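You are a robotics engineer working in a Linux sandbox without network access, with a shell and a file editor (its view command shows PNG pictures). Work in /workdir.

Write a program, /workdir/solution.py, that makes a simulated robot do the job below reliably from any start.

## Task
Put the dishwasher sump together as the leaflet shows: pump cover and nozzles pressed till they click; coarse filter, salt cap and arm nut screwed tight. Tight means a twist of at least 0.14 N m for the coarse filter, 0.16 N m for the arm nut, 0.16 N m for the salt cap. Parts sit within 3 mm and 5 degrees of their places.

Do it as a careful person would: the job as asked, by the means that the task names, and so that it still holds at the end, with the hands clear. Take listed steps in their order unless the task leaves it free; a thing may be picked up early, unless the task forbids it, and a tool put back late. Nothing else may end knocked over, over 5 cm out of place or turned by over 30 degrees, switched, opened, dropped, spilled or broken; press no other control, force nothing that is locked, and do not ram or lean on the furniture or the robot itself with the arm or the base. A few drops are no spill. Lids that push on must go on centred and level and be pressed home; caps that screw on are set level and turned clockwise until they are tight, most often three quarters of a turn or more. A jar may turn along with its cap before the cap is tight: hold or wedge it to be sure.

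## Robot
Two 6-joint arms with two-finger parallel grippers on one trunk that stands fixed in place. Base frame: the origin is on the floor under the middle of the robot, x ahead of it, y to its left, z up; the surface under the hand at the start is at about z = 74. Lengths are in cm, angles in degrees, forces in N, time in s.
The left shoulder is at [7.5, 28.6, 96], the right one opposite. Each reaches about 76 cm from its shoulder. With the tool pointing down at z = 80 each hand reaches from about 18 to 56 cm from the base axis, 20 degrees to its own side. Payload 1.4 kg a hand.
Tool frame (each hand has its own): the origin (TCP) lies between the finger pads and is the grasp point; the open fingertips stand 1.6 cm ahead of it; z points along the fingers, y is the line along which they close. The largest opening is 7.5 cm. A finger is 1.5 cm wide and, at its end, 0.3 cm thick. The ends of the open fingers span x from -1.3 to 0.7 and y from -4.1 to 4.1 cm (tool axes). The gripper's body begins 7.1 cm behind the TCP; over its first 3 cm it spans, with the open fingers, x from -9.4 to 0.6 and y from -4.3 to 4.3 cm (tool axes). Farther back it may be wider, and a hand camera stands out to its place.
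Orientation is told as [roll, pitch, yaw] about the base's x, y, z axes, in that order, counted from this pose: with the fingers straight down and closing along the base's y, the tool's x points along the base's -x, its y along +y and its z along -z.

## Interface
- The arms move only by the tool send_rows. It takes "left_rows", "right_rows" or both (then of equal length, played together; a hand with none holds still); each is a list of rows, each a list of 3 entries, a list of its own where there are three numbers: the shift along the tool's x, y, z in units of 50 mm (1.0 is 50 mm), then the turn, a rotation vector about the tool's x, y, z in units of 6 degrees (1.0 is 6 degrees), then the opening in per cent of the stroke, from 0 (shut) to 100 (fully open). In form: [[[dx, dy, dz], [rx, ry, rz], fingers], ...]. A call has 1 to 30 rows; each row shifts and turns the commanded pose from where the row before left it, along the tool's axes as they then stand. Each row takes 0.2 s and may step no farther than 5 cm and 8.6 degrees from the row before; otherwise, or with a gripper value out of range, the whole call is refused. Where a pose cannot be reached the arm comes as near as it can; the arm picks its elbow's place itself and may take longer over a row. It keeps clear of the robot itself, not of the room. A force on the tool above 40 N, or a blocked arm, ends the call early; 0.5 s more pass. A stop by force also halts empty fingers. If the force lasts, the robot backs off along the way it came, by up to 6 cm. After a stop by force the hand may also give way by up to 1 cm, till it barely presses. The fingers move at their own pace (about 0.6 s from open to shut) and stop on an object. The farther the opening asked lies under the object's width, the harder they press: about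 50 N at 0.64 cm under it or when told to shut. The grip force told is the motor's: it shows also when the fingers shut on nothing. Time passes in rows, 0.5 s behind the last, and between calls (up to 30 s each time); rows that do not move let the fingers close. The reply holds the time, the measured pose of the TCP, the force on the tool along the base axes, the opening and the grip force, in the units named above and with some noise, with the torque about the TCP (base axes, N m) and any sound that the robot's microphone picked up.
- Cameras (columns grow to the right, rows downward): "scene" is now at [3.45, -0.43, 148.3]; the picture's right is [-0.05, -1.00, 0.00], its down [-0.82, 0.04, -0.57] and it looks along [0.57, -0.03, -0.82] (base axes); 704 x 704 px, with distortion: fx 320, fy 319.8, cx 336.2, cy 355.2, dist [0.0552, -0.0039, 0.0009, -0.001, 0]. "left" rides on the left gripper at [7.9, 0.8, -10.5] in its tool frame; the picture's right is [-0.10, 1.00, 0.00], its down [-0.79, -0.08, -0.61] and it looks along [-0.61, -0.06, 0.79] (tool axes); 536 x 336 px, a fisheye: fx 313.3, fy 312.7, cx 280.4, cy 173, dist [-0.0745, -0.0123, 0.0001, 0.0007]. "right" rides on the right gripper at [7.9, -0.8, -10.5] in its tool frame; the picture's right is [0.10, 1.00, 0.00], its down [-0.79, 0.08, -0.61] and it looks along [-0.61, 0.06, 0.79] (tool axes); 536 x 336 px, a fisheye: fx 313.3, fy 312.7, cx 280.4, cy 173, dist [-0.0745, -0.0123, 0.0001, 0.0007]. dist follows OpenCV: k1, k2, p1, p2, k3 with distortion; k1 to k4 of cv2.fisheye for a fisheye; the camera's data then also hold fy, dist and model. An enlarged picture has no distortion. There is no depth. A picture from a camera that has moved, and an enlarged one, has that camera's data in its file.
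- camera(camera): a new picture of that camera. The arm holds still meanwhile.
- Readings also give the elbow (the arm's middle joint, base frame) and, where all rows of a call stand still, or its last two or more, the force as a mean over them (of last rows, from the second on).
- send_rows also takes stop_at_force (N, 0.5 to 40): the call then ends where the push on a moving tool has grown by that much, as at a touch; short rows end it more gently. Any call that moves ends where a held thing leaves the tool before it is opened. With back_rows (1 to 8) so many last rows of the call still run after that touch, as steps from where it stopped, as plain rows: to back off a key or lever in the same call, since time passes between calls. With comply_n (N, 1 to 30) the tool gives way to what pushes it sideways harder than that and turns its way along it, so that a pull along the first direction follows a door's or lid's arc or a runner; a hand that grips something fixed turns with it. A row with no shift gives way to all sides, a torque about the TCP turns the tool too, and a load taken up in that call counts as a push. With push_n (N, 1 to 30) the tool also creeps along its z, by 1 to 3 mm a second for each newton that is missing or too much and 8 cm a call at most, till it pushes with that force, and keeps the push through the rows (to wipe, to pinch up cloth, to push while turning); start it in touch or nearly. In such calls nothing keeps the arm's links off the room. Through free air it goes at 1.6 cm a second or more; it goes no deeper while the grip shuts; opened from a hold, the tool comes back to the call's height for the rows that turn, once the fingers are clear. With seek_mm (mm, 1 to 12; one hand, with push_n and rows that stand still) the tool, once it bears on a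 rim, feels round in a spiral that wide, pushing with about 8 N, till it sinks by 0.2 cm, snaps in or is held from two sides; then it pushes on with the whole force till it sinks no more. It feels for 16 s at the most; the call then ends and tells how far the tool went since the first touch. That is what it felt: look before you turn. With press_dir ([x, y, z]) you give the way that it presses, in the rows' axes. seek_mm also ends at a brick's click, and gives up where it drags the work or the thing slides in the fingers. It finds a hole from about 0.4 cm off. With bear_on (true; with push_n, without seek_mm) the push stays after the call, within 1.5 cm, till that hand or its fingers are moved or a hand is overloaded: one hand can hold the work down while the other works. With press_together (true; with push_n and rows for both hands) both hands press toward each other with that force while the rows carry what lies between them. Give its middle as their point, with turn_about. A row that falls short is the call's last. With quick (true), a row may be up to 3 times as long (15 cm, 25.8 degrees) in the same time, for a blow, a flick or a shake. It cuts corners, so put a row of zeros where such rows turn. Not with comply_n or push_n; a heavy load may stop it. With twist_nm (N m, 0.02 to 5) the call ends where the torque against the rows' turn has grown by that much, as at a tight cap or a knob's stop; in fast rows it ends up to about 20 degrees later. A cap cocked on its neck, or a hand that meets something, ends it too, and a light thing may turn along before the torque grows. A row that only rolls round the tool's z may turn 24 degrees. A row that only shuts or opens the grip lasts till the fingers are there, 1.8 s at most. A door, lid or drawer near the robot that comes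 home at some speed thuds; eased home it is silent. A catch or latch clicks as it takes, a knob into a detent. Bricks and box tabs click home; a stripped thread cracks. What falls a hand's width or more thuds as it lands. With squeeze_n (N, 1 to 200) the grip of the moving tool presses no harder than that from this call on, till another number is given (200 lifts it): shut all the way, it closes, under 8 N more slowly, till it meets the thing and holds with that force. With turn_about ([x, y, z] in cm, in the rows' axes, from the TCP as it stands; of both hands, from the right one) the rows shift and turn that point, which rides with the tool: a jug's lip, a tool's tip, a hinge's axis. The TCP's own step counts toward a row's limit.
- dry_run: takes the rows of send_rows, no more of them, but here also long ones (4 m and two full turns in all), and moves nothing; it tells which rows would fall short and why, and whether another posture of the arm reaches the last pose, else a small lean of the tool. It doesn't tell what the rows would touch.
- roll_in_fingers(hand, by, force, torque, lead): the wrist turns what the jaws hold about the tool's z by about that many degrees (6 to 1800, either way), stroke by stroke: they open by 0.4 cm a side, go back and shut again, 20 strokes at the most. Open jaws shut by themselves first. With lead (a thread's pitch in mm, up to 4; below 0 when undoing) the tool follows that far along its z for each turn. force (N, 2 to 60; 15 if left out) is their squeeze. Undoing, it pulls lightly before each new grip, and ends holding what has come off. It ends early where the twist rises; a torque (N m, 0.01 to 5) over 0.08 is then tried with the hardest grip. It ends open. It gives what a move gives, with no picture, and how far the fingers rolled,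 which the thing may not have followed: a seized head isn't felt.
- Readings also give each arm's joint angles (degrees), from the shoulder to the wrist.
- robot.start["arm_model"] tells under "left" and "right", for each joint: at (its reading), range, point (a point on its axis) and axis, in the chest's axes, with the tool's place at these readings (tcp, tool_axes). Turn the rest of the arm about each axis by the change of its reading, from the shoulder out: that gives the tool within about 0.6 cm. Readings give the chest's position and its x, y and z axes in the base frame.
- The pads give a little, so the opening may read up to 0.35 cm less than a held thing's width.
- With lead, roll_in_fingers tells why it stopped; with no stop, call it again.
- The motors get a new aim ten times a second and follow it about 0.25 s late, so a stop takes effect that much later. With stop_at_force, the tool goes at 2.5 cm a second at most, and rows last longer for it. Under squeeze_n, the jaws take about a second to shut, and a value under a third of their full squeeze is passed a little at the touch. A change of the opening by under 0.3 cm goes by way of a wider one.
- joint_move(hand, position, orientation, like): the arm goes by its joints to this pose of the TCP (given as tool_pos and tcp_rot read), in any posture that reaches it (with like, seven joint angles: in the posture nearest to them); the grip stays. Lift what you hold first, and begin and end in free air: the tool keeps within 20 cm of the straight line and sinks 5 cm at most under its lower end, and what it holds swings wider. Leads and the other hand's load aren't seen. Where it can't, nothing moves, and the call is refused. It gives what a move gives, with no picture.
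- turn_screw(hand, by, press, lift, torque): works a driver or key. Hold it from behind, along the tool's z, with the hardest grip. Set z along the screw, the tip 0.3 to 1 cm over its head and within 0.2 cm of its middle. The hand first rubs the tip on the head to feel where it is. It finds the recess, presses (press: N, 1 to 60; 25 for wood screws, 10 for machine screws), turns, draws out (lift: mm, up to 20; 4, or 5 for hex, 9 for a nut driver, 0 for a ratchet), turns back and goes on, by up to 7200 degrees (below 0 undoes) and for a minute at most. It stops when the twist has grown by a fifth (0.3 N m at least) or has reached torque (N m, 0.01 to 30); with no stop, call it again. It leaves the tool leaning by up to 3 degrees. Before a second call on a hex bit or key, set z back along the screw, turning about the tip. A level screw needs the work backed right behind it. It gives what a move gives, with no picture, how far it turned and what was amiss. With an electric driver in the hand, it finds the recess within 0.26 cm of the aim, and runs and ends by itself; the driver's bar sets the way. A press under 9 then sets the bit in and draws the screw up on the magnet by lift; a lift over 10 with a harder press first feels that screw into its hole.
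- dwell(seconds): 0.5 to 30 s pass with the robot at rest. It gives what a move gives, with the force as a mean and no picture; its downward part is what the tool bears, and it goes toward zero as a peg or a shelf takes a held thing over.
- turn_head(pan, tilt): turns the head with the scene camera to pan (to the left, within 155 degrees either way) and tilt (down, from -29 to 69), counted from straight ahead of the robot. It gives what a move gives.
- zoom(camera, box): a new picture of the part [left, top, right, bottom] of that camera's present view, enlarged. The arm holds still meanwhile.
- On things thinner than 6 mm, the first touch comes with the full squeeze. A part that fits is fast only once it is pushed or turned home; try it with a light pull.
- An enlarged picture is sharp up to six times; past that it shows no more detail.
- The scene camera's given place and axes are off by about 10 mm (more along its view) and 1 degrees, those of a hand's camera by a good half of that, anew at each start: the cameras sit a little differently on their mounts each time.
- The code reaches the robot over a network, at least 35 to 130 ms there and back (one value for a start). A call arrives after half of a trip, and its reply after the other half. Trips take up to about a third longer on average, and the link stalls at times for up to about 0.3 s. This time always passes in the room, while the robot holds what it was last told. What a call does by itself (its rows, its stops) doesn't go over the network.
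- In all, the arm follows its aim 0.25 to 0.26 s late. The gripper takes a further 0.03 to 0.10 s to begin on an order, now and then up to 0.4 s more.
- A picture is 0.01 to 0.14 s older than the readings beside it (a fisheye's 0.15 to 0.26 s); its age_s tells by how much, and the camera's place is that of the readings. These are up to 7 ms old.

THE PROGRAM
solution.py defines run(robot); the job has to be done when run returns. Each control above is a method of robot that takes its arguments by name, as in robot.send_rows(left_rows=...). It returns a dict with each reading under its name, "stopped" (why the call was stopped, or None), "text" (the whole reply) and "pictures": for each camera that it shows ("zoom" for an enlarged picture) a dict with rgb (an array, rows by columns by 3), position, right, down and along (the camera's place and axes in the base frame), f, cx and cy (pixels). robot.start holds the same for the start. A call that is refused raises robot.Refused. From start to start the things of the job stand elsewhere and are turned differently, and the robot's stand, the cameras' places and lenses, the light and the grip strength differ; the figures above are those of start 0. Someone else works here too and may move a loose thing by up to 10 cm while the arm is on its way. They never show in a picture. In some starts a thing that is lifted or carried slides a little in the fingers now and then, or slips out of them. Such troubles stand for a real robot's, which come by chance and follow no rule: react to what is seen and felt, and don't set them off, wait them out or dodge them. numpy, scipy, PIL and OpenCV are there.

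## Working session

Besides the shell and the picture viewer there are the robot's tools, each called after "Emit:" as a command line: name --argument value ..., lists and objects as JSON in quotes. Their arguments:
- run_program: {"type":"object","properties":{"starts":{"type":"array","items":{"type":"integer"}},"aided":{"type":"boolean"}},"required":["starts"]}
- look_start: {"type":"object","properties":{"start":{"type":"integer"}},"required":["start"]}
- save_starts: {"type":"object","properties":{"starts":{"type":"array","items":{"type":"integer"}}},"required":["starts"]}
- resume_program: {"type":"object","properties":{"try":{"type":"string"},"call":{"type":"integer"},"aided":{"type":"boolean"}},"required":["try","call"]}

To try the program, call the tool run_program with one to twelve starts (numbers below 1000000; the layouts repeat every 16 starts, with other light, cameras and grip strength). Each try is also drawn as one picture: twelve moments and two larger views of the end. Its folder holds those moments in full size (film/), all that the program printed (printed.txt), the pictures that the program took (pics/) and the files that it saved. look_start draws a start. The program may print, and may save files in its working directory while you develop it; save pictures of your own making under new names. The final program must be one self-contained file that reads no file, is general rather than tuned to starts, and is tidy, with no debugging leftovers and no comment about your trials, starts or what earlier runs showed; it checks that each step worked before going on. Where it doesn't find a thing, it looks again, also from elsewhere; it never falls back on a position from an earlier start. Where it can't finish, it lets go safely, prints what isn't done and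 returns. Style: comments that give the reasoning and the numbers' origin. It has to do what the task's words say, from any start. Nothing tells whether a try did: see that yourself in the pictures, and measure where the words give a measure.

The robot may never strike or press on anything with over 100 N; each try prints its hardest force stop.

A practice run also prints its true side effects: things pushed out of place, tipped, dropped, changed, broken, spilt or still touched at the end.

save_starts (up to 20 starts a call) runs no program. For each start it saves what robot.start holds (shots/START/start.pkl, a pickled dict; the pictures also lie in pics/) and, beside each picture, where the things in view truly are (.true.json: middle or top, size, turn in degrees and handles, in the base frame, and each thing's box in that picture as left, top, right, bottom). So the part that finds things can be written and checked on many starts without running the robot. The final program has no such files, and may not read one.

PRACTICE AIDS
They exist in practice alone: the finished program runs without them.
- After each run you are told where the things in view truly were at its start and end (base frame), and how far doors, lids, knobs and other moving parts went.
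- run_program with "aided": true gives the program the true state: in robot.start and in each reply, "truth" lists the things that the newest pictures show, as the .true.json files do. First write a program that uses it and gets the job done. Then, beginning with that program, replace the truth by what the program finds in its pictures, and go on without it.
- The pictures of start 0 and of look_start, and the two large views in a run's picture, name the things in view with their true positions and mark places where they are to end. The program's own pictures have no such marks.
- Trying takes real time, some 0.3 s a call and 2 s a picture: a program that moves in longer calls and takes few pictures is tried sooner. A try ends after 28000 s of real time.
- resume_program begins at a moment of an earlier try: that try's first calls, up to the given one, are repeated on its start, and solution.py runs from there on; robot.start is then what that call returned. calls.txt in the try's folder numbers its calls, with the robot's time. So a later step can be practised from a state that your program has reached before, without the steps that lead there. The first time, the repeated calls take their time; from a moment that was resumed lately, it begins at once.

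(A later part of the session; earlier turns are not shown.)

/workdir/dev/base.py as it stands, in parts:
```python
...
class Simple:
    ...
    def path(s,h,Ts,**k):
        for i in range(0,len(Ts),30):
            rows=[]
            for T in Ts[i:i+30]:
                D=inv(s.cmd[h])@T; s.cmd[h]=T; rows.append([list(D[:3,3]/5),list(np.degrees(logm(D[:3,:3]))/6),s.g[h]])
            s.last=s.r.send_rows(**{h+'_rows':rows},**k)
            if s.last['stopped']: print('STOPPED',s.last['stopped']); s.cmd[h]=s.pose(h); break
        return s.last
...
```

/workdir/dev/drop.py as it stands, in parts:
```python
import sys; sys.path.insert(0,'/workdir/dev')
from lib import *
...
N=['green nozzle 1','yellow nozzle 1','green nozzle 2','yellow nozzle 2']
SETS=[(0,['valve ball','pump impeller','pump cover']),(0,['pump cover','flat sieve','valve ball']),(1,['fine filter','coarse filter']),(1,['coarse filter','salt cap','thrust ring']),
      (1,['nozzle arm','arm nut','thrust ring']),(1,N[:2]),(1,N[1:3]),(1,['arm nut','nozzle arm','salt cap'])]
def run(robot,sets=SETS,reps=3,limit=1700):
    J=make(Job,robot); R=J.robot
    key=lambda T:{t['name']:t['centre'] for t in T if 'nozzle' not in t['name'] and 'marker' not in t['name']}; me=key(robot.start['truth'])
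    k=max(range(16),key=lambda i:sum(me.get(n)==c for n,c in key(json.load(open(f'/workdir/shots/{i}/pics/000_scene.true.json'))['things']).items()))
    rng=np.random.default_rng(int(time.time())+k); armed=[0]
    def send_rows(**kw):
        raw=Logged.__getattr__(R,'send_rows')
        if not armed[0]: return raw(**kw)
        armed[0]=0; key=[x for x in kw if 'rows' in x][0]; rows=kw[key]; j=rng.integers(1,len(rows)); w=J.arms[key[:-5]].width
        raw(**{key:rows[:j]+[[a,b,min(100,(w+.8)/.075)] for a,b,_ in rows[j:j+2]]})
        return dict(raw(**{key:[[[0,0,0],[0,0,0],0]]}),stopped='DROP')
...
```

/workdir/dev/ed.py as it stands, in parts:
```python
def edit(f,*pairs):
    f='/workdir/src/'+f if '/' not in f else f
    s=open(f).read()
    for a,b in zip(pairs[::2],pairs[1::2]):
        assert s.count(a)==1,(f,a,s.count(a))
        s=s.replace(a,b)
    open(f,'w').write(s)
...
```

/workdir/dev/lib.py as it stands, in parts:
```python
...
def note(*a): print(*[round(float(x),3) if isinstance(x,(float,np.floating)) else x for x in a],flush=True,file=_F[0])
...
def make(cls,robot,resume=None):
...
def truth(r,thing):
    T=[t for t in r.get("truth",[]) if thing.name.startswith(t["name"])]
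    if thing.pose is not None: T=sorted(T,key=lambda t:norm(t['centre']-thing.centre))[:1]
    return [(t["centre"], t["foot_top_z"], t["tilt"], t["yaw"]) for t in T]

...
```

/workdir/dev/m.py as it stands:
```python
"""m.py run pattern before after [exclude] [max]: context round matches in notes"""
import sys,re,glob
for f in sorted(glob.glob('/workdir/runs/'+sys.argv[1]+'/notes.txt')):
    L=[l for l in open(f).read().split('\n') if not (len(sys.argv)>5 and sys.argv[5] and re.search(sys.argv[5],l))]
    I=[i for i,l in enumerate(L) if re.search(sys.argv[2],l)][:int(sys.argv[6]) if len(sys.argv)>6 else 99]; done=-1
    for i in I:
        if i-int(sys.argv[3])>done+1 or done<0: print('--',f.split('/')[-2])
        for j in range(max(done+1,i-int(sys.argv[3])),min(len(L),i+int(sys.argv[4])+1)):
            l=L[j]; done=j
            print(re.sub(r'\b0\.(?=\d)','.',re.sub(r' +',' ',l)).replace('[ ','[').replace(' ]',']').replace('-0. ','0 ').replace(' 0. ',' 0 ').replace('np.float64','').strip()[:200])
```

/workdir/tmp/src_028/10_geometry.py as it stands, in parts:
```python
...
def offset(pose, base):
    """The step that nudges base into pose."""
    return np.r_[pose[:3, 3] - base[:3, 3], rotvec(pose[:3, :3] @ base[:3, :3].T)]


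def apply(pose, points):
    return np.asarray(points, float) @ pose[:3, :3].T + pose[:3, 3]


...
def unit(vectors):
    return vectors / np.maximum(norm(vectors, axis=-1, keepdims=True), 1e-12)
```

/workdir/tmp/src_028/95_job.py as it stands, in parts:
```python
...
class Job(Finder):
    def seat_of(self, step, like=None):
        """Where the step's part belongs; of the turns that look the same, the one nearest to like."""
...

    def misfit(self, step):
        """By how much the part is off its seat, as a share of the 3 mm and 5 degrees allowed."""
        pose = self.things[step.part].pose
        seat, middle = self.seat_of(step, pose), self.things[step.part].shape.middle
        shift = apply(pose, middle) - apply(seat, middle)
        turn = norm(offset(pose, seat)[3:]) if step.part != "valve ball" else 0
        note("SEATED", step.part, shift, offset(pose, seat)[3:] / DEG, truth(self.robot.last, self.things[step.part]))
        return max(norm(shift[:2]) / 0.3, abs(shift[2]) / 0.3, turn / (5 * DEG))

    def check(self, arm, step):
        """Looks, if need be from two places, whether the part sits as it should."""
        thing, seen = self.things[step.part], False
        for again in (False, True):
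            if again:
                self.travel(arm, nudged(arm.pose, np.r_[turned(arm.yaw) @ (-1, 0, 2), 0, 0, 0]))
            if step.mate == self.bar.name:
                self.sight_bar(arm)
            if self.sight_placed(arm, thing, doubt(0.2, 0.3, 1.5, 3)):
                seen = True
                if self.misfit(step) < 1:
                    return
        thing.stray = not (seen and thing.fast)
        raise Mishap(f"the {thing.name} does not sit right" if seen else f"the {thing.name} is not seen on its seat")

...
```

Emit:
run_program --starts '[114,116,117,118,119,120,121,124]' --aided true

```text
start 114: the program ran to its end; ended at 1898 s after 996 calls; force stops 0; side effects: none; picture: runs/030_start114/film.png
truly, at the start (base frame, cm): pump impeller middle [43.2, -28.7, 76.3], turned -79.0 degrees; valve ball middle [46.2, -43.6, 76.0], turned 11.0 degrees; flat sieve middle [38.2, 21.5, 76.0], turned -74.0 degrees; fine filter middle [59.8, 13.2, 77.0], turned -102.0 degrees; thrust ring middle [44.2, -34.0, 75.7], turned -79.0 degrees; nozzle arm middle [62.8, -28.2, 75.0], turned -83.0 degrees; pump cover middle [65.8, 32.4, 75.5], turned -64.0 degrees; coarse filter middle [54.9, 24.0, 77.6], turned -107.0 degrees; arm nut middle [45.3, -39.1, 76.0], turned -79.0 degrees; yellow nozzle middle [38.7, -39.5, 75.6], turned -79.0 degrees; green nozzle middle [36.7, -29.7, 75.6], turned -79.0 degrees; green nozzle middle [39.7, -44.4, 75.6], turned -79.0 degrees; yellow nozzle middle [37.7, -34.6, 75.6], turned -79.0 degrees; salt cap middle [63.0, -54.1, 74.9], turned -65.0 degrees; sieve rest middle [37.9, 22.7, 74.7], turned -74.0 degrees; peg board middle [42.1, -36.2, 74.9], turned -79.0 degrees
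truly, at the end (base frame, cm): pump impeller middle [51.2, 1.8, 76.2], turned -39.0 degrees; valve ball middle [45.4, 2.5, 76.5], turned 47.0 degrees; flat sieve middle [49.0, -4.1, 79.8], turned -90.0 degrees; fine filter middle [48.5, -4.5, 78.4], turned -133.0 degrees; thrust ring middle [50.8, -10.8, 83.4], turned -62.0 degrees; nozzle arm middle [50.8, -10.8, 84.8], turned -89.0 degrees; coarse filter middle [48.5, -4.5, 79.7], turned 79.0 degrees; arm nut middle [50.8, -10.8, 86.7], turned -21.0 degrees; yellow nozzle middle [50.6, -2.3, 85.4], turned -28.0 degrees; green nozzle middle [50.9, -15.6, 85.4], turned -61.0 degrees; green nozzle middle [50.7, -6.0, 85.4], turned -29.0 degrees; yellow nozzle middle [51.0, -19.3, 85.4], turned -62.0 degrees; salt cap middle [45.0, -17.8, 80.2], turned -174.0 degrees; peg board middle [42.0, -36.2, 74.9], turned -79.0 degrees; marker ball middle [42.0, 55.0, 76.5], turned -90.0 degrees; brass thumb nut middle [44.5, 49.5, 75.7], turned -90.0 degrees
Setback: the left arm fell short: stopped in row 8 (left hand): the held thing left the tool; the commanded pose is now the measured one.
The sump is put together.

start 116: the program ran to its end; ended at 1742 s after 926 calls; force stops 0; side effects: none; picture: runs/030_start116/film.png
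truly, at the start (base frame, cm): pump impeller middle [42.5, -31.7, 76.3], turned -90.0 degrees; valve ball middle [42.4, -46.9, 76.0], turned 0.0 degrees; flat sieve middle [37.3, 24.5, 76.0], turned -101.0 degrees; fine filter middle [61.3, 12.1, 77.0], turned -90.0 degrees; thrust ring middle [42.5, -37.1, 75.7], turned -90.0 degrees; nozzle arm middle [60.9, -32.0, 75.0], turned -118.0 degrees; pump cover middle [58.4, 25.0, 75.5], turned -103.0 degrees; coarse filter middle [50.7, 13.7, 77.6], turned -110.0 degrees; arm nut middle [42.4, -42.3, 76.0], turned -90.0 degrees; yellow nozzle middle [35.9, -41.3, 75.6], turned -90.0 degrees; green nozzle middle [36.0, -31.3, 75.6], turned -90.0 degrees; green nozzle middle [35.9, -46.3, 75.6], turned -90.0 degrees; yellow nozzle middle [36.0, -36.3, 75.6], turned -90.0 degrees; salt cap middle [67.2, -49.1, 74.9], turned -68.0 degrees; sieve rest middle [37.6, 25.7, 74.7], turned -101.0 degrees; peg board middle [39.9, -38.9, 74.9], turned -90.0 degrees
truly, at the end (base frame, cm): pump impeller middle [51.2, 1.8, 76.2], turned -51.0 degrees; valve ball middle [45.4, 2.5, 76.5], turned 22.0 degrees; flat sieve middle [49.0, -4.0, 79.8], turned -90.0 degrees; fine filter middle [48.5, -4.6, 78.4], turned -110.0 degrees; thrust ring middle [50.8, -10.8, 83.4], turned -61.0 degrees; nozzle arm middle [50.8, -10.8, 84.8], turned -90.0 degrees; pump cover middle [51.2, 1.8, 77.3], turned -90.0 degrees; coarse filter middle [48.5, -4.5, 79.7], turned 79.0 degrees; arm nut middle [50.8, -10.8, 86.7], turned -22.0 degrees; yellow nozzle middle [50.8, -19.3, 85.4], turned -63.0 degrees; green nozzle middle [50.8, -6.0, 85.4], turned -67.0 degrees; green nozzle middle [50.8, -15.6, 85.5], turned -40.0 degrees; yellow nozzle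 middle [50.8, -2.3, 85.4], turned -81.0 degrees; salt cap middle [45.0, -17.8, 80.2], turned -176.0 degrees; peg board middle [39.9, -38.8, 74.9], turned -90.0 degrees; marker ball middle [42.0, 55.0, 76.5], turned -90.0 degrees
Setback: the yellow nozzle 2 does not sit right.
The sump is put together.

start 117: the program ran to its end; ended at 1699 s after 953 calls; force stops 0; side effects: none; picture: runs/030_start117/film.png
truly, at the start (base frame, cm): pump impeller middle [42.2, -33.9, 76.3], turned -57.0 degrees; valve ball middle [50.5, -46.6, 76.0], turned 33.0 degrees; flat sieve middle [39.5, 25.2, 76.0], turned -58.0 degrees; fine filter middle [56.8, 11.6, 77.0], turned -102.0 degrees; thrust ring middle [45.2, -38.4, 75.7], turned -57.0 degrees; nozzle arm middle [59.9, -36.6, 75.0], turned -92.0 degrees; pump cover middle [74.9, 29.5, 75.5], turned -105.0 degrees; coarse filter middle [70.5, 15.8, 77.6], turned -114.0 degrees; arm nut middle [48.0, -42.8, 76.0], turned -57.0 degrees; yellow nozzle middle [42.0, -45.5, 75.6], turned -57.0 degrees; green nozzle middle [36.6, -37.1, 75.6], turned -57.0 degrees; green nozzle middle [44.8, -49.7, 75.6], turned -57.0 degrees; yellow nozzle middle [39.3, -41.3, 75.6], turned -57.0 degrees; salt cap middle [67.5, -49.0, 74.9], turned -124.0 degrees; sieve rest middle [38.8, 26.2, 74.7], turned -58.0 degrees; peg board middle [44.0, -41.3, 74.9], turned -57.0 degrees
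truly, at the end (base frame, cm): pump impeller middle [51.2, 1.8, 76.2], turned -18.0 degrees; valve ball middle [45.4, 2.5, 76.5], turned 67.0 degrees; flat sieve middle [49.0, -4.0, 79.8], turned -90.0 degrees; fine filter middle [48.5, -4.5, 78.4], turned -121.0 degrees; thrust ring middle [50.8, -10.8, 83.4], turned -17.0 degrees; nozzle arm middle [50.8, -10.8, 84.8], turned -88.0 degrees; coarse filter middle [48.5, -4.5, 79.7], turned 80.0 degrees; arm nut middle [50.8, -10.8, 86.7], turned 13.0 degrees; yellow nozzle middle [50.6, -2.3, 85.4], turned 6.0 degrees; green nozzle middle [50.9, -15.6, 85.4], turned -27.0 degrees; green nozzle middle [50.7, -6.0, 85.4], turned -6.0 degrees; yellow nozzle middle [51.0, -19.3, 85.4], turned -26.0 degrees; salt cap middle [45.0, -17.8, 80.2], turned 115.0 degrees; marker ball middle [42.0, 55.0, 76.5], turned -90.0 degrees; brass thumb nut middle [44.5, 49.5, 75.7], turned -90.0 degrees; peg board middle [44.0, -41.2, 74.9], turned -57.0 degrees
The sump is put together.

start 118: the program ran to its end; ended at 1591 s after 886 calls; force stops 0; side effects: none; picture: runs/030_start118/film.png
truly, at the start (base frame, cm): pump impeller middle [40.8, -30.0, 76.3], turned -92.0 degrees; valve ball middle [40.2, -45.2, 76.0], turned -2.0 degrees; flat sieve middle [34.9, 10.5, 76.0], turned -107.0 degrees; fine filter middle [61.8, 12.8, 77.0], turned -58.0 degrees; thrust ring middle [40.6, -35.4, 75.7], turned -92.0 degrees; nozzle arm middle [56.3, -35.6, 75.0], turned -123.0 degrees; pump cover middle [59.2, 21.7, 75.5], turned -86.0 degrees; coarse filter middle [51.2, 19.1, 77.6], turned -51.0 degrees; arm nut middle [40.4, -40.6, 76.0], turned -92.0 degrees; yellow nozzle middle [33.9, -39.4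, 75.6], turned -92.0 degrees; green nozzle middle [34.3, -29.4, 75.6], turned -92.0 degrees; green nozzle middle [33.7, -44.4, 75.6], turned -92.0 degrees; yellow nozzle middle [34.1, -34.4, 75.6], turned -92.0 degrees; salt cap middle [63.5, -54.0, 74.9], turned -82.0 degrees; sieve rest middle [35.2, 11.7, 74.7], turned -107.0 degrees; peg board middle [38.0, -37.1, 74.9], turned -92.0 degrees
truly, at the end (base frame, cm): pump impeller middle [51.2, 1.8, 76.2], turned -52.0 degrees; valve ball middle [45.4, 2.5, 76.5], turned 35.0 degrees; flat sieve middle [49.0, -4.0, 79.8], turned -90.0 degrees; fine filter middle [48.6, -4.5, 78.4], turned -78.0 degrees; thrust ring middle [50.8, -10.8, 83.4], turned -51.0 degrees; nozzle arm middle [50.8, -10.8, 84.8], turned -89.0 degrees; coarse filter middle [48.5, -4.5, 79.7], turned 171.0 degrees; arm nut middle [50.8, -10.8, 86.7], turned -13.0 degrees; yellow nozzle middle [50.6, -2.3, 85.4], turned -93.0 degrees; green nozzle middle [50.7, -6.0, 85.4], turned -83.0 degrees; green nozzle middle [50.9, -15.7, 85.4], turned -45.0 degrees; yellow nozzle middle [51.0, -19.3, 85.4], turned -72.0 degrees; salt cap middle [45.0, -17.8, 80.2], turned 168.0 degrees; peg board middle [37.9, -37.0, 74.9], turned -92.0 degrees; marker ball middle [42.0, 55.0, 76.5], turned -90.0 degrees; brass thumb nut middle [44.5, 49.5, 75.7], turned -90.0 degrees
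The sump is put together.

start 119: the program ran to its end; ended at 1718 s after 944 calls; force stops 0; side effects: none; picture: runs/030_start119/film.png
truly, at the start (base frame, cm): pump impeller middle [44.4, -32.5, 76.3], turned -101.0 degrees; valve ball middle [41.5, -47.5, 76.0], turned -11.0 degrees; flat sieve middle [41.9, 24.2, 76.0], turned -98.0 degrees; fine filter middle [64.7, 9.9, 77.0], turned -61.0 degrees; thrust ring middle [43.4, -37.8, 75.7], turned -101.0 degrees; nozzle arm middle [62.3, -32.5, 75.0], turned -98.0 degrees; pump cover middle [59.8, 31.8, 75.5], turned -108.0 degrees; coarse filter middle [56.4, 23.1, 77.6], turned -126.0 degrees; arm nut middle [42.4, -42.9, 76.0], turned -101.0 degrees; yellow nozzle middle [36.2, -40.8, 75.6], turned -101.0 degrees; green nozzle middle [38.1, -31.0, 75.6], turned -101.0 degrees; green nozzle middle [35.2, -45.7, 75.6], turned -101.0 degrees; yellow nozzle middle [37.1, -35.9, 75.6], turned -101.0 degrees; salt cap middle [65.0, -50.3, 74.9], turned -100.0 degrees; peg board middle [40.6, -39.1, 74.9], turned -101.0 degrees; sieve rest middle [42.0, 25.5, 74.7], turned -98.0 degrees
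truly, at the end (base frame, cm): pump impeller middle [51.2, 1.8, 76.2], turned -72.0 degrees; valve ball middle [45.4, 2.5, 76.5], turned 21.0 degrees; flat sieve middle [49.0, -4.0, 79.8], turned -90.0 degrees; fine filter middle [48.5, -4.5, 78.4], turned -82.0 degrees; thrust ring middle [50.8, -10.8, 83.4], turned -70.0 degrees; nozzle arm middle [50.8, -10.8, 84.8], turned -90.0 degrees; coarse filter middle [48.5, -4.5, 79.7], turned 79.0 degrees; arm nut middle [50.8, -10.8, 86.7], turned -45.0 degrees; yellow nozzle middle [50.8, -2.3, 85.4], turned -52.0 degrees; green nozzle middle [50.8, -15.6, 85.4], turned -83.0 degrees; green nozzle middle [50.8, -6.0, 85.4], turned -44.0 degrees; yellow nozzle middle [50.9, -19.3, 85.4], turned -83.0 degrees; salt cap middle [45.0, -17.8, 80.2], turned 130.0 degrees; peg board middle [40.5, -39.1, 74.9], turned -101.0 degrees; marker ball middle [42.0, 55.0, 76.5], turned -90.0 degrees; brass thumb nut middle [44.5, 49.5, 75.7], turned -90.0 degrees
The sump is put together.

start 120: the program ran to its end; ended at 1809 s after 974 calls; force stops 0; side effects: none; picture: runs/030_start120/film.png
truly, at the start (base frame, cm): pump impeller middle [43.5, -35.0, 76.3], turned -122.0 degrees; valve ball middle [35.4, -47.9, 76.0], turned -32.0 degrees; flat sieve middle [44.6, 19.8, 76.0], turned -88.0 degrees; fine filter middle [66.8, 13.3, 77.0], turned -110.0 degrees; thrust ring middle [40.6, -39.6, 75.7], turned -122.0 degrees; nozzle arm middle [60.9, -25.6, 75.0], turned -91.0 degrees; pump cover middle [73.4, 22.7, 75.5], turned -81.0 degrees; coarse filter middle [57.3, 14.9, 77.6], turned -124.0 degrees; arm nut middle [37.8, -44.0, 76.0], turned -122.0 degrees; yellow nozzle middle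 [32.8, -39.7, 75.6], turned -122.0 degrees; green nozzle middle [38.2, -31.3, 75.6], turned -122.0 degrees; green nozzle middle [30.1, -44.0, 75.6], turned -122.0 degrees; yellow nozzle middle [35.5, -35.5, 75.6], turned -122.0 degrees; salt cap middle [69.7, -44.6, 74.9], turned -62.0 degrees; sieve rest middle [44.6, 21.1, 74.7], turned -88.0 degrees; peg board middle [37.5, -39.8, 74.9], turned -122.0 degrees
truly, at the end (base frame, cm): pump impeller middle [51.2, 1.8, 76.2], turned -76.0 degrees; valve ball middle [45.4, 2.5, 76.5], turned 6.0 degrees; flat sieve middle [49.0, -4.1, 79.8], turned -89.0 degrees; fine filter middle [48.6, -4.5, 78.4], turned -129.0 degrees; thrust ring middle [50.8, -10.8, 83.4], turned -88.0 degrees; nozzle arm middle [50.8, -10.8, 84.8], turned -88.0 degrees; pump cover middle [51.2, 1.8, 77.3], turned -90.0 degrees; coarse filter middle [48.5, -4.5, 79.7], turned 79.0 degrees; arm nut middle [50.8, -10.8, 86.7], turned -54.0 degrees; yellow nozzle middle [51.0, -19.3, 85.4], turned -94.0 degrees; green nozzle middle [50.7, -6.0, 85.5], turned -94.0 degrees; green nozzle middle [50.9, -15.6, 85.4], turned -76.0 degrees; yellow nozzle middle [50.5, -2.3, 85.4], turned -51.0 degrees; salt cap middle [45.0, -17.8, 80.2], turned 166.0 degrees; peg board middle [37.5, -39.7, 74.9], turned -122.0 degrees; marker ball middle [42.0, 55.0, 76.5], turned -90.0 degrees
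The sump is put together.

start 121: the program ran to its end; ended at 1668 s after 935 calls; force stops 0; side effects: none; picture: runs/030_start121/film.png
truly, at the start (base frame, cm): pump impeller middle [43.4, -33.8, 76.3], turned -108.0 degrees; valve ball middle [38.7, -48.3, 76.0], turned -18.0 degrees; flat sieve middle [39.1, 24.9, 76.0], turned -97.0 degrees; fine filter middle [63.0, 12.4, 77.0], turned -118.0 degrees; thrust ring middle [41.7, -39.0, 75.7], turned -108.0 degrees; nozzle arm middle [61.6, -36.0, 75.0], turned -82.0 degrees; pump cover middle [68.2, 34.1, 75.5], turned -80.0 degrees; coarse filter middle [58.5, 22.8, 77.6], turned -81.0 degrees; arm nut middle [40.1, -43.9, 76.0], turned -108.0 degrees; yellow nozzle middle [34.2, -41.1, 75.6], turned -108.0 degrees; green nozzle middle [37.3, -31.6, 75.6], turned -108.0 degrees; green nozzle middle [32.7, -45.8, 75.6], turned -108.0 degrees; yellow nozzle middle [35.7, -36.3, 75.6], turned -108.0 degrees; salt cap middle [68.6, -50.9, 74.9], turned -79.0 degrees; peg board middle [38.8, -39.9, 74.9], turned -108.0 degrees; sieve rest middle [39.3, 26.1, 74.7], turned -97.0 degrees
truly, at the end (base frame, cm): pump impeller middle [51.2, 1.8, 76.2], turned -59.0 degrees; valve ball middle [45.4, 2.5, 76.5], turned 31.0 degrees; flat sieve middle [49.1, -4.0, 79.8], turned -90.0 degrees; fine filter middle [48.5, -4.5, 78.4], turned -147.0 degrees; thrust ring middle [50.8, -10.8, 83.4], turned -82.0 degrees; nozzle arm middle [50.8, -10.8, 84.8], turned -91.0 degrees; pump cover middle [51.2, 1.8, 77.3], turned -89.0 degrees; coarse filter middle [48.5, -4.5, 79.7], turned 80.0 degrees; arm nut middle [50.8, -10.8, 86.7], turned -39.0 degrees; yellow nozzle middle [50.9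, -2.3, 85.4], turned -19.0 degrees; green nozzle middle [50.9, -6.0, 85.4], turned -82.0 degrees; green nozzle middle [50.7, -15.6, 85.4], turned -61.0 degrees; yellow nozzle middle [50.6, -19.3, 85.4], turned -90.0 degrees; salt cap middle [45.0, -17.8, 80.2], turned 140.0 degrees; peg board middle [38.7, -40.0, 74.9], turned -108.0 degrees; marker ball middle [42.0, 55.0, 76.5], turned -90.0 degrees
The sump is put together.

start 124: the program ran to its end; ended at 1651 s after 927 calls; force stops 0; side effects: none; picture: runs/030_start124/film.png
truly, at the start (base frame, cm): pump impeller middle [51.4, -31.0, 76.3], turned -113.0 degrees; valve ball middle [45.4, -44.9, 76.0], turned -23.0 degrees; flat sieve middle [40.2, 26.2, 76.0], turned -62.0 degrees; fine filter middle [59.7, 14.9, 77.0], turned -58.0 degrees; thrust ring middle [49.2, -35.9, 75.7], turned -113.0 degrees; nozzle arm middle [59.5, -37.0, 75.0], turned -90.0 degrees; pump cover middle [66.0, 28.6, 75.5], turned -64.0 degrees; coarse filter middle [72.8, 12.5, 77.6], turned -80.0 degrees; arm nut middle [47.2, -40.7, 76.0], turned -113.0 degrees; yellow nozzle middle [41.6, -37.3, 75.6], turned -113.0 degrees; green nozzle middle [45.5, -28.1, 75.6], turned -113.0 degrees; green nozzle middle [39.6, -41.9, 75.6], turned -113.0 degrees; yellow nozzle middle [43.5, -32.7, 75.6], turned -113.0 degrees; salt cap middle [69.2, -53.2, 74.9], turned -91.0 degrees; sieve rest middle [39.6, 27.3, 74.7], turned -62.0 degrees; peg board middle [46.2, -36.6, 74.9], turned -113.0 degrees
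truly, at the end (base frame, cm): pump impeller middle [51.2, 1.8, 76.2], turned -74.0 degrees; valve ball middle [45.4, 2.5, 76.5], turned 17.0 degrees; flat sieve middle [49.1, -4.0, 79.8], turned -90.0 degrees; fine filter middle [48.6, -4.6, 78.4], turned -77.0 degrees; thrust ring middle [50.8, -10.8, 83.4], turned -79.0 degrees; nozzle arm middle [50.8, -10.8, 84.8], turned -88.0 degrees; coarse filter middle [48.5, -4.5, 79.7], turned 27.0 degrees; arm nut middle [50.8, -10.8, 86.7], turned -44.0 degrees; yellow nozzle middle [51.1, -19.3, 85.4], turned -81.0 degrees; green nozzle middle [50.6, -6.0, 85.4], turned -95.0 degrees; green nozzle middle [51.0, -15.6, 85.4], turned -74.0 degrees; yellow nozzle middle [50.5, -2.3, 85.4], turned -72.0 degrees; salt cap middle [45.0, -17.8, 80.2], turned 169.0 degrees; marker ball middle [42.0, 55.0, 76.5], turned -90.0 degrees; brass thumb nut middle [44.5, 49.5, 75.7], turned -90.0 degrees; sieve rest middle [39.6, 27.3, 74.7], turned -62.0 degrees
The sump is put together.
```

```bash
cd /workdir; cat > dev/turns.py <<'E'
import sys,glob,re
for r in sorted(glob.glob(f'/workdir/runs/{sys.argv[1]}*')):
    out=[];cur=None; L=open(r+'/notes.txt').read().split('\n'); bl=[]
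    for l in L:
        if l.startswith('PICK'): name=' '.join(l.split()[1:3])
        if l.startswith('SCREW'): cur=[]; out.append(cur)
        if l.startswith('  stroke'): w=l.split(); cur.append((float(w[1]),float(w[2]),(re.findall(r'(-?[\d.]+)\)\]$',l) or [None])[0]))
        if 'BLOCKED' in l: bl.append(name)
    def tot(c):
        y=[float(x[2]) for x in c if x[2]]; return round(sum((a-b+90)%360-90 for a,b in zip(y,y[1:]))+c[0][0])
    print(r[-9:],[(len(c),round(sum(x[0] for x in c)),tot(c),round(c[-1][0]),c[-1][1]) for c in out],'blocked',bl,'straight',[round(float(l.split()[1])) for l in L if l.startswith('STRAIGHT')],'puts',sum(l.startswith('PUT') for l in L))
E
python dev/turns.py 030; python dev/m.py 2>&1 | tail -3; grep -n -B14 -A22 MISHAP runs/030_start114/notes.txt | cut -c1-190;  grep -n -B22 -A22 MISHAP runs/030_start116/notes.txt | cut -c1-190
```

```text
_start114 [(8, 482, 481, 0, -0.01), (6, 475, 476, 1, -0.22), (23, 2104, 2097, 0, -0.01)] blocked [] straight [-62, -40, -18, 0, 1, -1, -1, -1] puts 1
_start116 [(8, 482, 481, 0, -0.06), (6, 477, 477, 3, -0.11), (23, 2096, 2098, 0, 0.05)] blocked [] straight [0, -1, -4, 0, 2, 1, 0] puts 0
_start117 [(8, 481, 480, 0, 0.0), (6, 482, 481, 0, -0.03), (23, 2100, 2099, 0, 0.09)] blocked [] straight [1, -1, -4, 0, 0, -1] puts 3
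_start118 [(8, 484, 482, 0, 0.03), (6, 482, 482, 0, -0.04), (23, 2101, 2100, 0, 0.01)] blocked [] straight [0, -1, -3, 0, 0, -1] puts 0
_start119 [(8, 480, 480, 0, -0.04), (6, 480, 481, 0, -0.01), (23, 2129, 2117, 7, 0.01)] blocked [] straight [0, -3, 0, -4, 0, 0, -3, 0] puts 1
_start120 [(8, 482, 481, 0, -0.07), (6, 479, 480, 3, -0.01), (23, 2107, 2099, 0, 0.0)] blocked ['pump impeller', 'yellow nozzle'] straight [0, 0, -2, -4, -1, -2] puts 3
_start121 [(8, 483, 481, 0, -0.04), (6, 479, 480, 0, -0.03), (23, 2105, 2100, 1, -0.02)] blocked [] straight [0, -1, -4, 1, 2, 3, 1] puts 1
_start124 [(8, 534, 532, 0, -0.03), (6, 481, 482, 0, -0.15), (23, 2093, 2097, 0, 0.05)] blocked [] straight [0, -2, -3, 0, 1, -2] puts 2
    for f in sorted(glob.glob('/workdir/runs/'+sys.argv[1]+'/notes.txt')):
                                               ~~~~~~~~^^^
IndexError: list index out of range
104-   sink 0.10 [ 0.05  0.05  0.26 -0.04 -0.16  0.26]
105-  !! ['heard: snap']
106-   bear 3 [ 0.05  0.06 -0.1  -0.04  0.14  0.05] [-1.3  1.   0.9]
107-  sight sump 0.829 703 [0.1  0.07 0.08 0.   0.03 0.17]
108-  placed pump cover 0.853 414 [ 0.   -0.01 -0.07 -0.11  0.4   1.09]
109-SEATED pump cover [ 0.01 -0.   -0.07] [-0.11  0.4   1.09] [([51.2, 1.8, 77.3], [75.8, 78.9], 0, -89.0)]
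110-CK 139 flat sieve t=370 cpu=72 sim=0
111-options [(np.float64(2.7), 'flat sieve')]
112-PICK flat sieve left 2.703 27.0 [39.23 19.79 75.44]
113-  sight flat sieve 0.821 1159 [-0.11 -0.01 -0.19 -0.15 -0.42  0.04]
114-  sight flat sieve 0.819 1110 [ 0.   -0.01  0.01 -0.09 -0.26  0.05]
115-  shut 5.81 5.9 0 [ 0.09 -0.15 -0.01  0.04 -0.13 -0.27]
116-  load flat sieve 0.833 994 [ 0.01 -0.1  -0.01  0.01 -0.18  0.14] 5.78
117-  !! ['stopped in row 8 (left hand): the held thing left the tool; the commanded pose is now the measured one']
118:MISHAP the left arm fell short: stopped in row 8 (left hand): the held thing left the tool; the commanded pose is now the measured one 154
119-   clue 163 [37.99 20.31 75.91] 0.83[38.1 19.5 76.4]0 0.78[34.1 16.6 73.6]65 0.75[34.  16.5 74. ]65 true [([37.3, 21.3, 76.0], 0)]
120-   clue 164 [72.25 -7.7  74.44] 0.81[72.2 -5.1 72.6]47 0.81[76.  -3.2 68.8]132 0.80[72.2 -6.4 72.4]47 true [([37.3, 21.3, 76.0], 0)]
121-   hand 166 [38.36 19.65 75.88] 0.84[37.9 19.3 75.8]0 0.84[37.9 19.3 75.8]0 0.84[37.9 19.3 75.8]0 true [([37.3, 21.3, 76.0], 0)]
122-   hand 168 [38.36 19.65 75.88] 0.83[37.3 19.8 75.7]1 0.83[37.3 19.8 75.7]1 0.83[37.3 19.8 75.7]1 true [([37.3, 21.3, 76.0], 0)]
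123-FOUND flat sieve [37.34 19.84 76.09] 0.0 [([37.3, 21.3, 76.0], [75.4, 76.6], 0, -75.0)]
124-options [(np.float64(3.3), 'flat sieve')]
125-PICK flat sieve left 3.267 24.0 [37.34 19.84 75.49]
126-  sight flat sieve 0.825 1156 [ 0.75 -0.33 -0.13 -0.13 -0.04 -0.44]
127-  sight flat sieve 0.812 1090 [-0.04 -0.07 -0.02 -0.2  -0.21 -0.26]
128-  shut 5.81 5.9 1 [ 0.12 -0.1  -0.01 -0.18 -0.24 -0.23]
129-  load flat sieve 0.824 989 [-0.02 -0.04  0.02 -0.02 -0.17 -0.12] 5.78
130-  load flat sieve 0.831 995 [ 0.01 -0.01 -0.01  0.04  0.03  0.1 ] 5.78
131-  sight sump 0.851 429 [ 0.32  0.28  0.63  0.06 -1.13 -0.08]
132-   sink 9.50 [-0.03 -0.05  9.28  0.22  0.52 -0.05]
133-   sink 8.85 [-0.11  0.08  8.3   0.48  0.61 -0.03]
134-  load flat sieve 0.827 994 [-0.    0.   -0.    0.02  0.01 -0.  ] 5.78
135-  sight sump 0.877 424 [ 0.1   0.35  0.46  0.12 -0.5   0.06]
136-   sink 8.50 [-0.02  0.06  8.48 -0.03  0.2   0.07]
137-   sink 8.25 [-0.04 -0.03  8.38 -0.1   0.14 -0.03]
138-   sink 7.50 [-0.12 -0.04  7.43 -0.04  0.19 -0.04]
139-  load flat sieve 0.828 990 [-0.   -0.    0.    0.01  0.04  0.  ] 5.78
140-   hole 7.427
541-  sight sump 0.738 457 [ 0.04  0.06 -0.13  0.39 -0.11 -0.12]
542-  placed nozzle arm 0.845 377 [ 0.07  0.11  0.16 -0.88  0.07 -0.1 ]
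543-   sink 1.20 [ 0.   -0.06  1.04 -0.42  0.    0.23]
544-   sink 0.95 [-0.04 -0.05  0.74 -0.24  0.16 -0.06]
545-   sink 0.20 [ 0.04  0.05  0.51 -0.13 -0.12 -0.1 ]
546-   sink 0.30 [ 0.18  0.49  0.35  0.46 -0.66  0.05]
547-   sink 0.30 [ 0.05  0.26  0.31  0.74 -0.68  0.23]
548-   sink 0.30 [ 0.05  0.09  0.37  0.75 -0.54  0.17]
549-   bear 3 [-0.23 -0.34  0.05 -0.02  0.54  0.29] [-3.  -1.1  2.8]
550-   bear 6 [-0.27 -0.28 -0.26 -0.31  0.7  -0.06] [1.2  1.1  6.89]
551-  !! ['heard: snap']
552-   bear 9 [-0.24 -0.27 -0.8  -0.87  0.92 -0.09] [-0.11 -0.19  8.44]
553-  sight sump 0.727 507 [-0.02 -0.13  0.22 -0.57  0.28  0.08]
554-  placed nozzle arm 0.837 345 [-0.04  0.08 -0.2  -0.26  0.22  0.98]
555-  sight sump 0.721 209 [-0.04 -0.02 -0.02 -0.07  0.28 -0.11]
556-  placed yellow nozzle 2 0.852 194 [-0.19 -0.28  0.32  1.21  0.39 -0.  ]
557-SEATED yellow nozzle 2 [-0.2  -0.28  0.32] [ 0.08 -0.22 -0.  ] [([50.9, -2.3, 85.4], [84.4, 86.4], 1, -81.0)]
558-  sight sump 0.744 603 [ 0.13  0.   -0.01  0.4  -0.57 -0.18]
559-  placed nozzle arm 0.835 387 [ 0.07  0.07  0.19 -0.83  0.18  0.02]
560-  sight sump 0.646 295 [-0.03 -0.03  0.04 -0.27  0.16 -0.2 ]
561-  placed yellow nozzle 2 0.846 196 [-0.21 -0.36  0.36  1.82  0.56 -0.04]
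562-SEATED yellow nozzle 2 [-0.21 -0.36  0.36] [-0.14  0.12  0.  ] [([50.9, -2.3, 85.4], [84.4, 86.4], 1, -81.0)]
563:MISHAP the yellow nozzle 2 does not sit right 899
564-  sight sump 0.7 509 [-0.03  0.03  0.02 -0.02  0.01 -0.01]
565-  placed nozzle arm 0.872 409 [ 0.01 -0.4  -0.06  2.15 -0.28  1.15]
566-STRAIGHT 0.537
567-  sight yellow nozzle 2 0.875 177 [ 0.03  0.03  0.02 -0.3   1.16 -0.25]
568-  sight yellow nozzle 2 0.858 173 [-0.12  0.11 -0.   -0.7   0.98 -0.39]
569-  shut 1.39 1.5 0 [ 0.06  0.02 -0.22 -0.05 -0.13  0.15]
570-   bear 9 [-0.18  0.07 -0.68 -0.28  0.88  0.19] [1.5  1.11 8.97]
571-  sight sump 0.73 515 [ 0.04 -0.12 -0.07  0.01  0.38  0.09]
572-  placed nozzle arm 0.857 284 [-0.06  0.03 -0.    0.16 -0.11  1.04]
573-  sight sump 0.788 292 [ 0.01  0.03 -0.08  0.23 -0.08  0.09]
574-  placed yellow nozzle 2 0.878 182 [ 0.02  0.08  0.09 -1.26  1.23 -0.04]
575-SEATED yellow nozzle 2 [0.03 0.1  0.09] [-0.88  0.38 -0.  ] [([50.8, -2.3, 85.4], [84.4, 86.4], 1, -81.0)]
576-CK 922 laying the nozzle arm along the sump t=1791 cpu=276 sim=0
577-  sight sump 0.714 474 [ 0.11 -0.25  0.02 -0.21 -0.03 -0.31]
578-  placed nozzle arm 0.906 397 [ 0.06 -0.05 -0.01  0.07  0.13 -0.14]
579-STRAIGHT -0.357
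580-CK 925 end t=1797 cpu=278 sim=0
```

```bash
cd /workdir && grep -E "SCREW|start|stroke" runs/030_start119/notes.txt | tail -28 | cut -c1-130 | sed -n '1,6p;25,28p'; grep -E -B1 "SCREW|start|stroke" runs/030_start124/notes.txt | head -24 | cut -c1-130; cat > tmp/e.py <<'E'
import sys; sys.path.insert(0,'/workdir/dev')
from ed import *
edit('95_job.py','''    def misfit(self, step):
        """By how much the part is off its seat, as a share of the 3 mm and 5 degrees allowed."""
        pose = self.things[step.part].pose
        seat, middle = self.seat_of(step, pose), self.things[step.part].shape.middle
        shift = apply(pose, middle) - apply(seat, middle)
        turn = norm(offset(pose, seat)[3:]) if step.part != "valve ball" else 0
        note("SEATED", step.part, shift, offset(pose, seat)[3:] / DEG, truth(self.robot.last, self.things[step.part]))
''','''    def misfit(self, arm, step):
        """By how much the part is off its seat, as a share of the 3 mm and 5 degrees allowed."""
        thing = self.things[step.part]
        seat = self.seat_of(step, thing.pose)
        shift = thing.centre - apply(seat, thing.shape.middle)
        # Its distance is told by its size in the picture alone, which is unsure by about 0.02 cm.
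        sight = thing.centre - (arm.pose @ arm.mount)[:3, 3]
        unsure = norm(sight) * 0.02 / thing.shape.size
        shift -= unit(sight) * np.clip(shift @ unit(sight), -unsure, unsure)
        turn = 0 if thing.shape.spheres else norm(offset(thing.pose, seat)[3:])
        note("SEATED", step.part, shift, offset(thing.pose, seat)[3:] / DEG, truth(self.robot.last, thing))
''','if self.misfit(step) < 1:','if self.misfit(arm, step) < 1:')
edit('dev/drop.py','reps=3,limit=1700','reps=3,limit=1100','    J=make(Job,robot); R=J.robot\n','    J=make(Job,robot); R=J.robot; lib.ATTEMPTS=4; lib.LOOKOUTS[:]=lib.LOOKOUTS[:6]\n',
"SETS=[(0,['valve ball','pump impeller','pump cover']),(0,['pump cover','flat sieve','valve ball']),(1,['fine filter','coarse filter']),(1,['coarse filter','salt cap','thrust ring']),",
"SETS=[(0,['valve ball','pump impeller','pump cover']),(0,['pump impeller','pump cover','valve ball']),(1,['thrust ring','salt cap']),(1,['salt cap','thrust ring']),")
E
python tmp/e.py; cp dev/drop.py solution.py; rm -rf runs/02[0-7]_start*/pics
```

```text
  stroke 0.082 -0.01 [ 0.8 -0.7  0.3] 4.79 [([45.0, -17.8, 80.2], [79.3, 81.1], 0, 130.0)]
   start [ -0.05   0.03   0.78   0.02   0.3  -19.92] 0.06
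   start [ -0.11  -0.07   0.89  -0.05   0.13 -39.45] 0.09
   start [ -0.18  -0.08   0.99  -0.15   0.05 -59.17] 0.01
SCREW 22.0 70.0
  stroke 99.05 0.06 [-2.5 -2.1 -0.2] 2.86 [([50.8, -10.8, 87.5], [86.7, 88.3], 0, 173.0)]
  stroke 99.696 0.11 [-4.4 -2.3 -0.2] 2.88 [([50.8, -10.8, 86.7], [86.0, 87.5], 0, 86.0)]
  stroke 99.368 0.05 [-2.7 -1.6 -0.8] 2.82 [([50.8, -10.8, 86.7], [85.9, 87.4], 0, -13.0)]
  stroke 33.331 -0.23 [-0.2  0.1 -0.2] 2.83 [([50.8, -10.8, 86.7], [85.9, 87.4], 0, -43.0)]
  stroke 7.101 0.01 [1.4 0.8 0.8] 2.82 [([50.8, -10.8, 86.7], [85.9, 87.4], 0, -45.0)]
   bear 3 [ 0.06 -0.07  0.72 -0.1  -0.03 -0.16] [ 0.4 -1.2  2.5]
   start [ -0.07  -0.23   0.63  -0.     0.06 -20.23] 0.09
   start [ -0.14  -0.17   0.66  -0.24  -0.09 -40.07] 0.03
   start [ -0.25   0.16   0.54  -0.19   0.54 -59.73] 0.06
   bear -4 [-0.12  0.07  0.78 -0.35  0.37 -0.41] [ 3.08 -3.08 -2.06]
SCREW 30.0 10.0
--
  shut 3.92 4.0 2 [-0.02 -0.    0.21 -0.05  0.06 -0.04]
  stroke 18.931 0.07 [-3.9  2.6 -1.9] 3.87 [([48.5, -4.5, 80.3], [76.6, 83.9], 0, -180.0)]
  shut 0.73 0.75 2 [ 0.05  0.08 -0.17  0.48 -0.19  0.11]
  stroke 90.363 0.11 [-7.3  5.6  0.1] 0.7 [([48.5, -4.5, 80.2], [76.5, 83.8], 0, 91.0)]
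  shut 3.92 4.0 0 [ 0.05  0.09  0.02  0.04 -0.11  0.01]
  stroke 89.471 0.09 [-3.9  1.8 -1.2] 3.87 [([48.5, -4.5, 80.1], [76.4, 83.7], 0, 1.0)]
  shut 0.7 0.75 2 [-0.05  0.04 -0.16  0.28  0.    0.22]
  stroke 90.414 0.01 [-2.7  2.8 -0.1] 0.7 [([48.5, -4.5, 80.0], [76.3, 83.6], 0, -89.0)]
  shut 3.92 4.0 0 [ 0.05  0.02  0.01 -0.04 -0.31  0.11]
  stroke 89.875 0.05 [ 3.7 -2.5 -0.1] 3.89 [([48.5, -4.5, 79.9], [76.2, 83.5], 0, -180.0)]
  shut 0.73 0.75 2 [-0.04  0.05 -0.24  0.36  0.21  0.13]
  stroke 90.461 0.05 [-4.7  2.1 -0.6] 0.73 [([48.5, -4.5, 79.8], [76.1, 83.4], 0, 91.0)]
--
  !! ['stopped in row 16 (left hand): the torque grew by the amount asked; the commanded pose is now the measured one']
  stroke 64.504 -0.12 [ 1.5 -2.   1.1] 3.92 [([48.5, -4.5, 79.7], [76.0, 83.3], 0, 28.0)]
--
  !! ['stopped in row 3 (left hand): the torque grew by the amount asked; the commanded pose is now the measured one']
```

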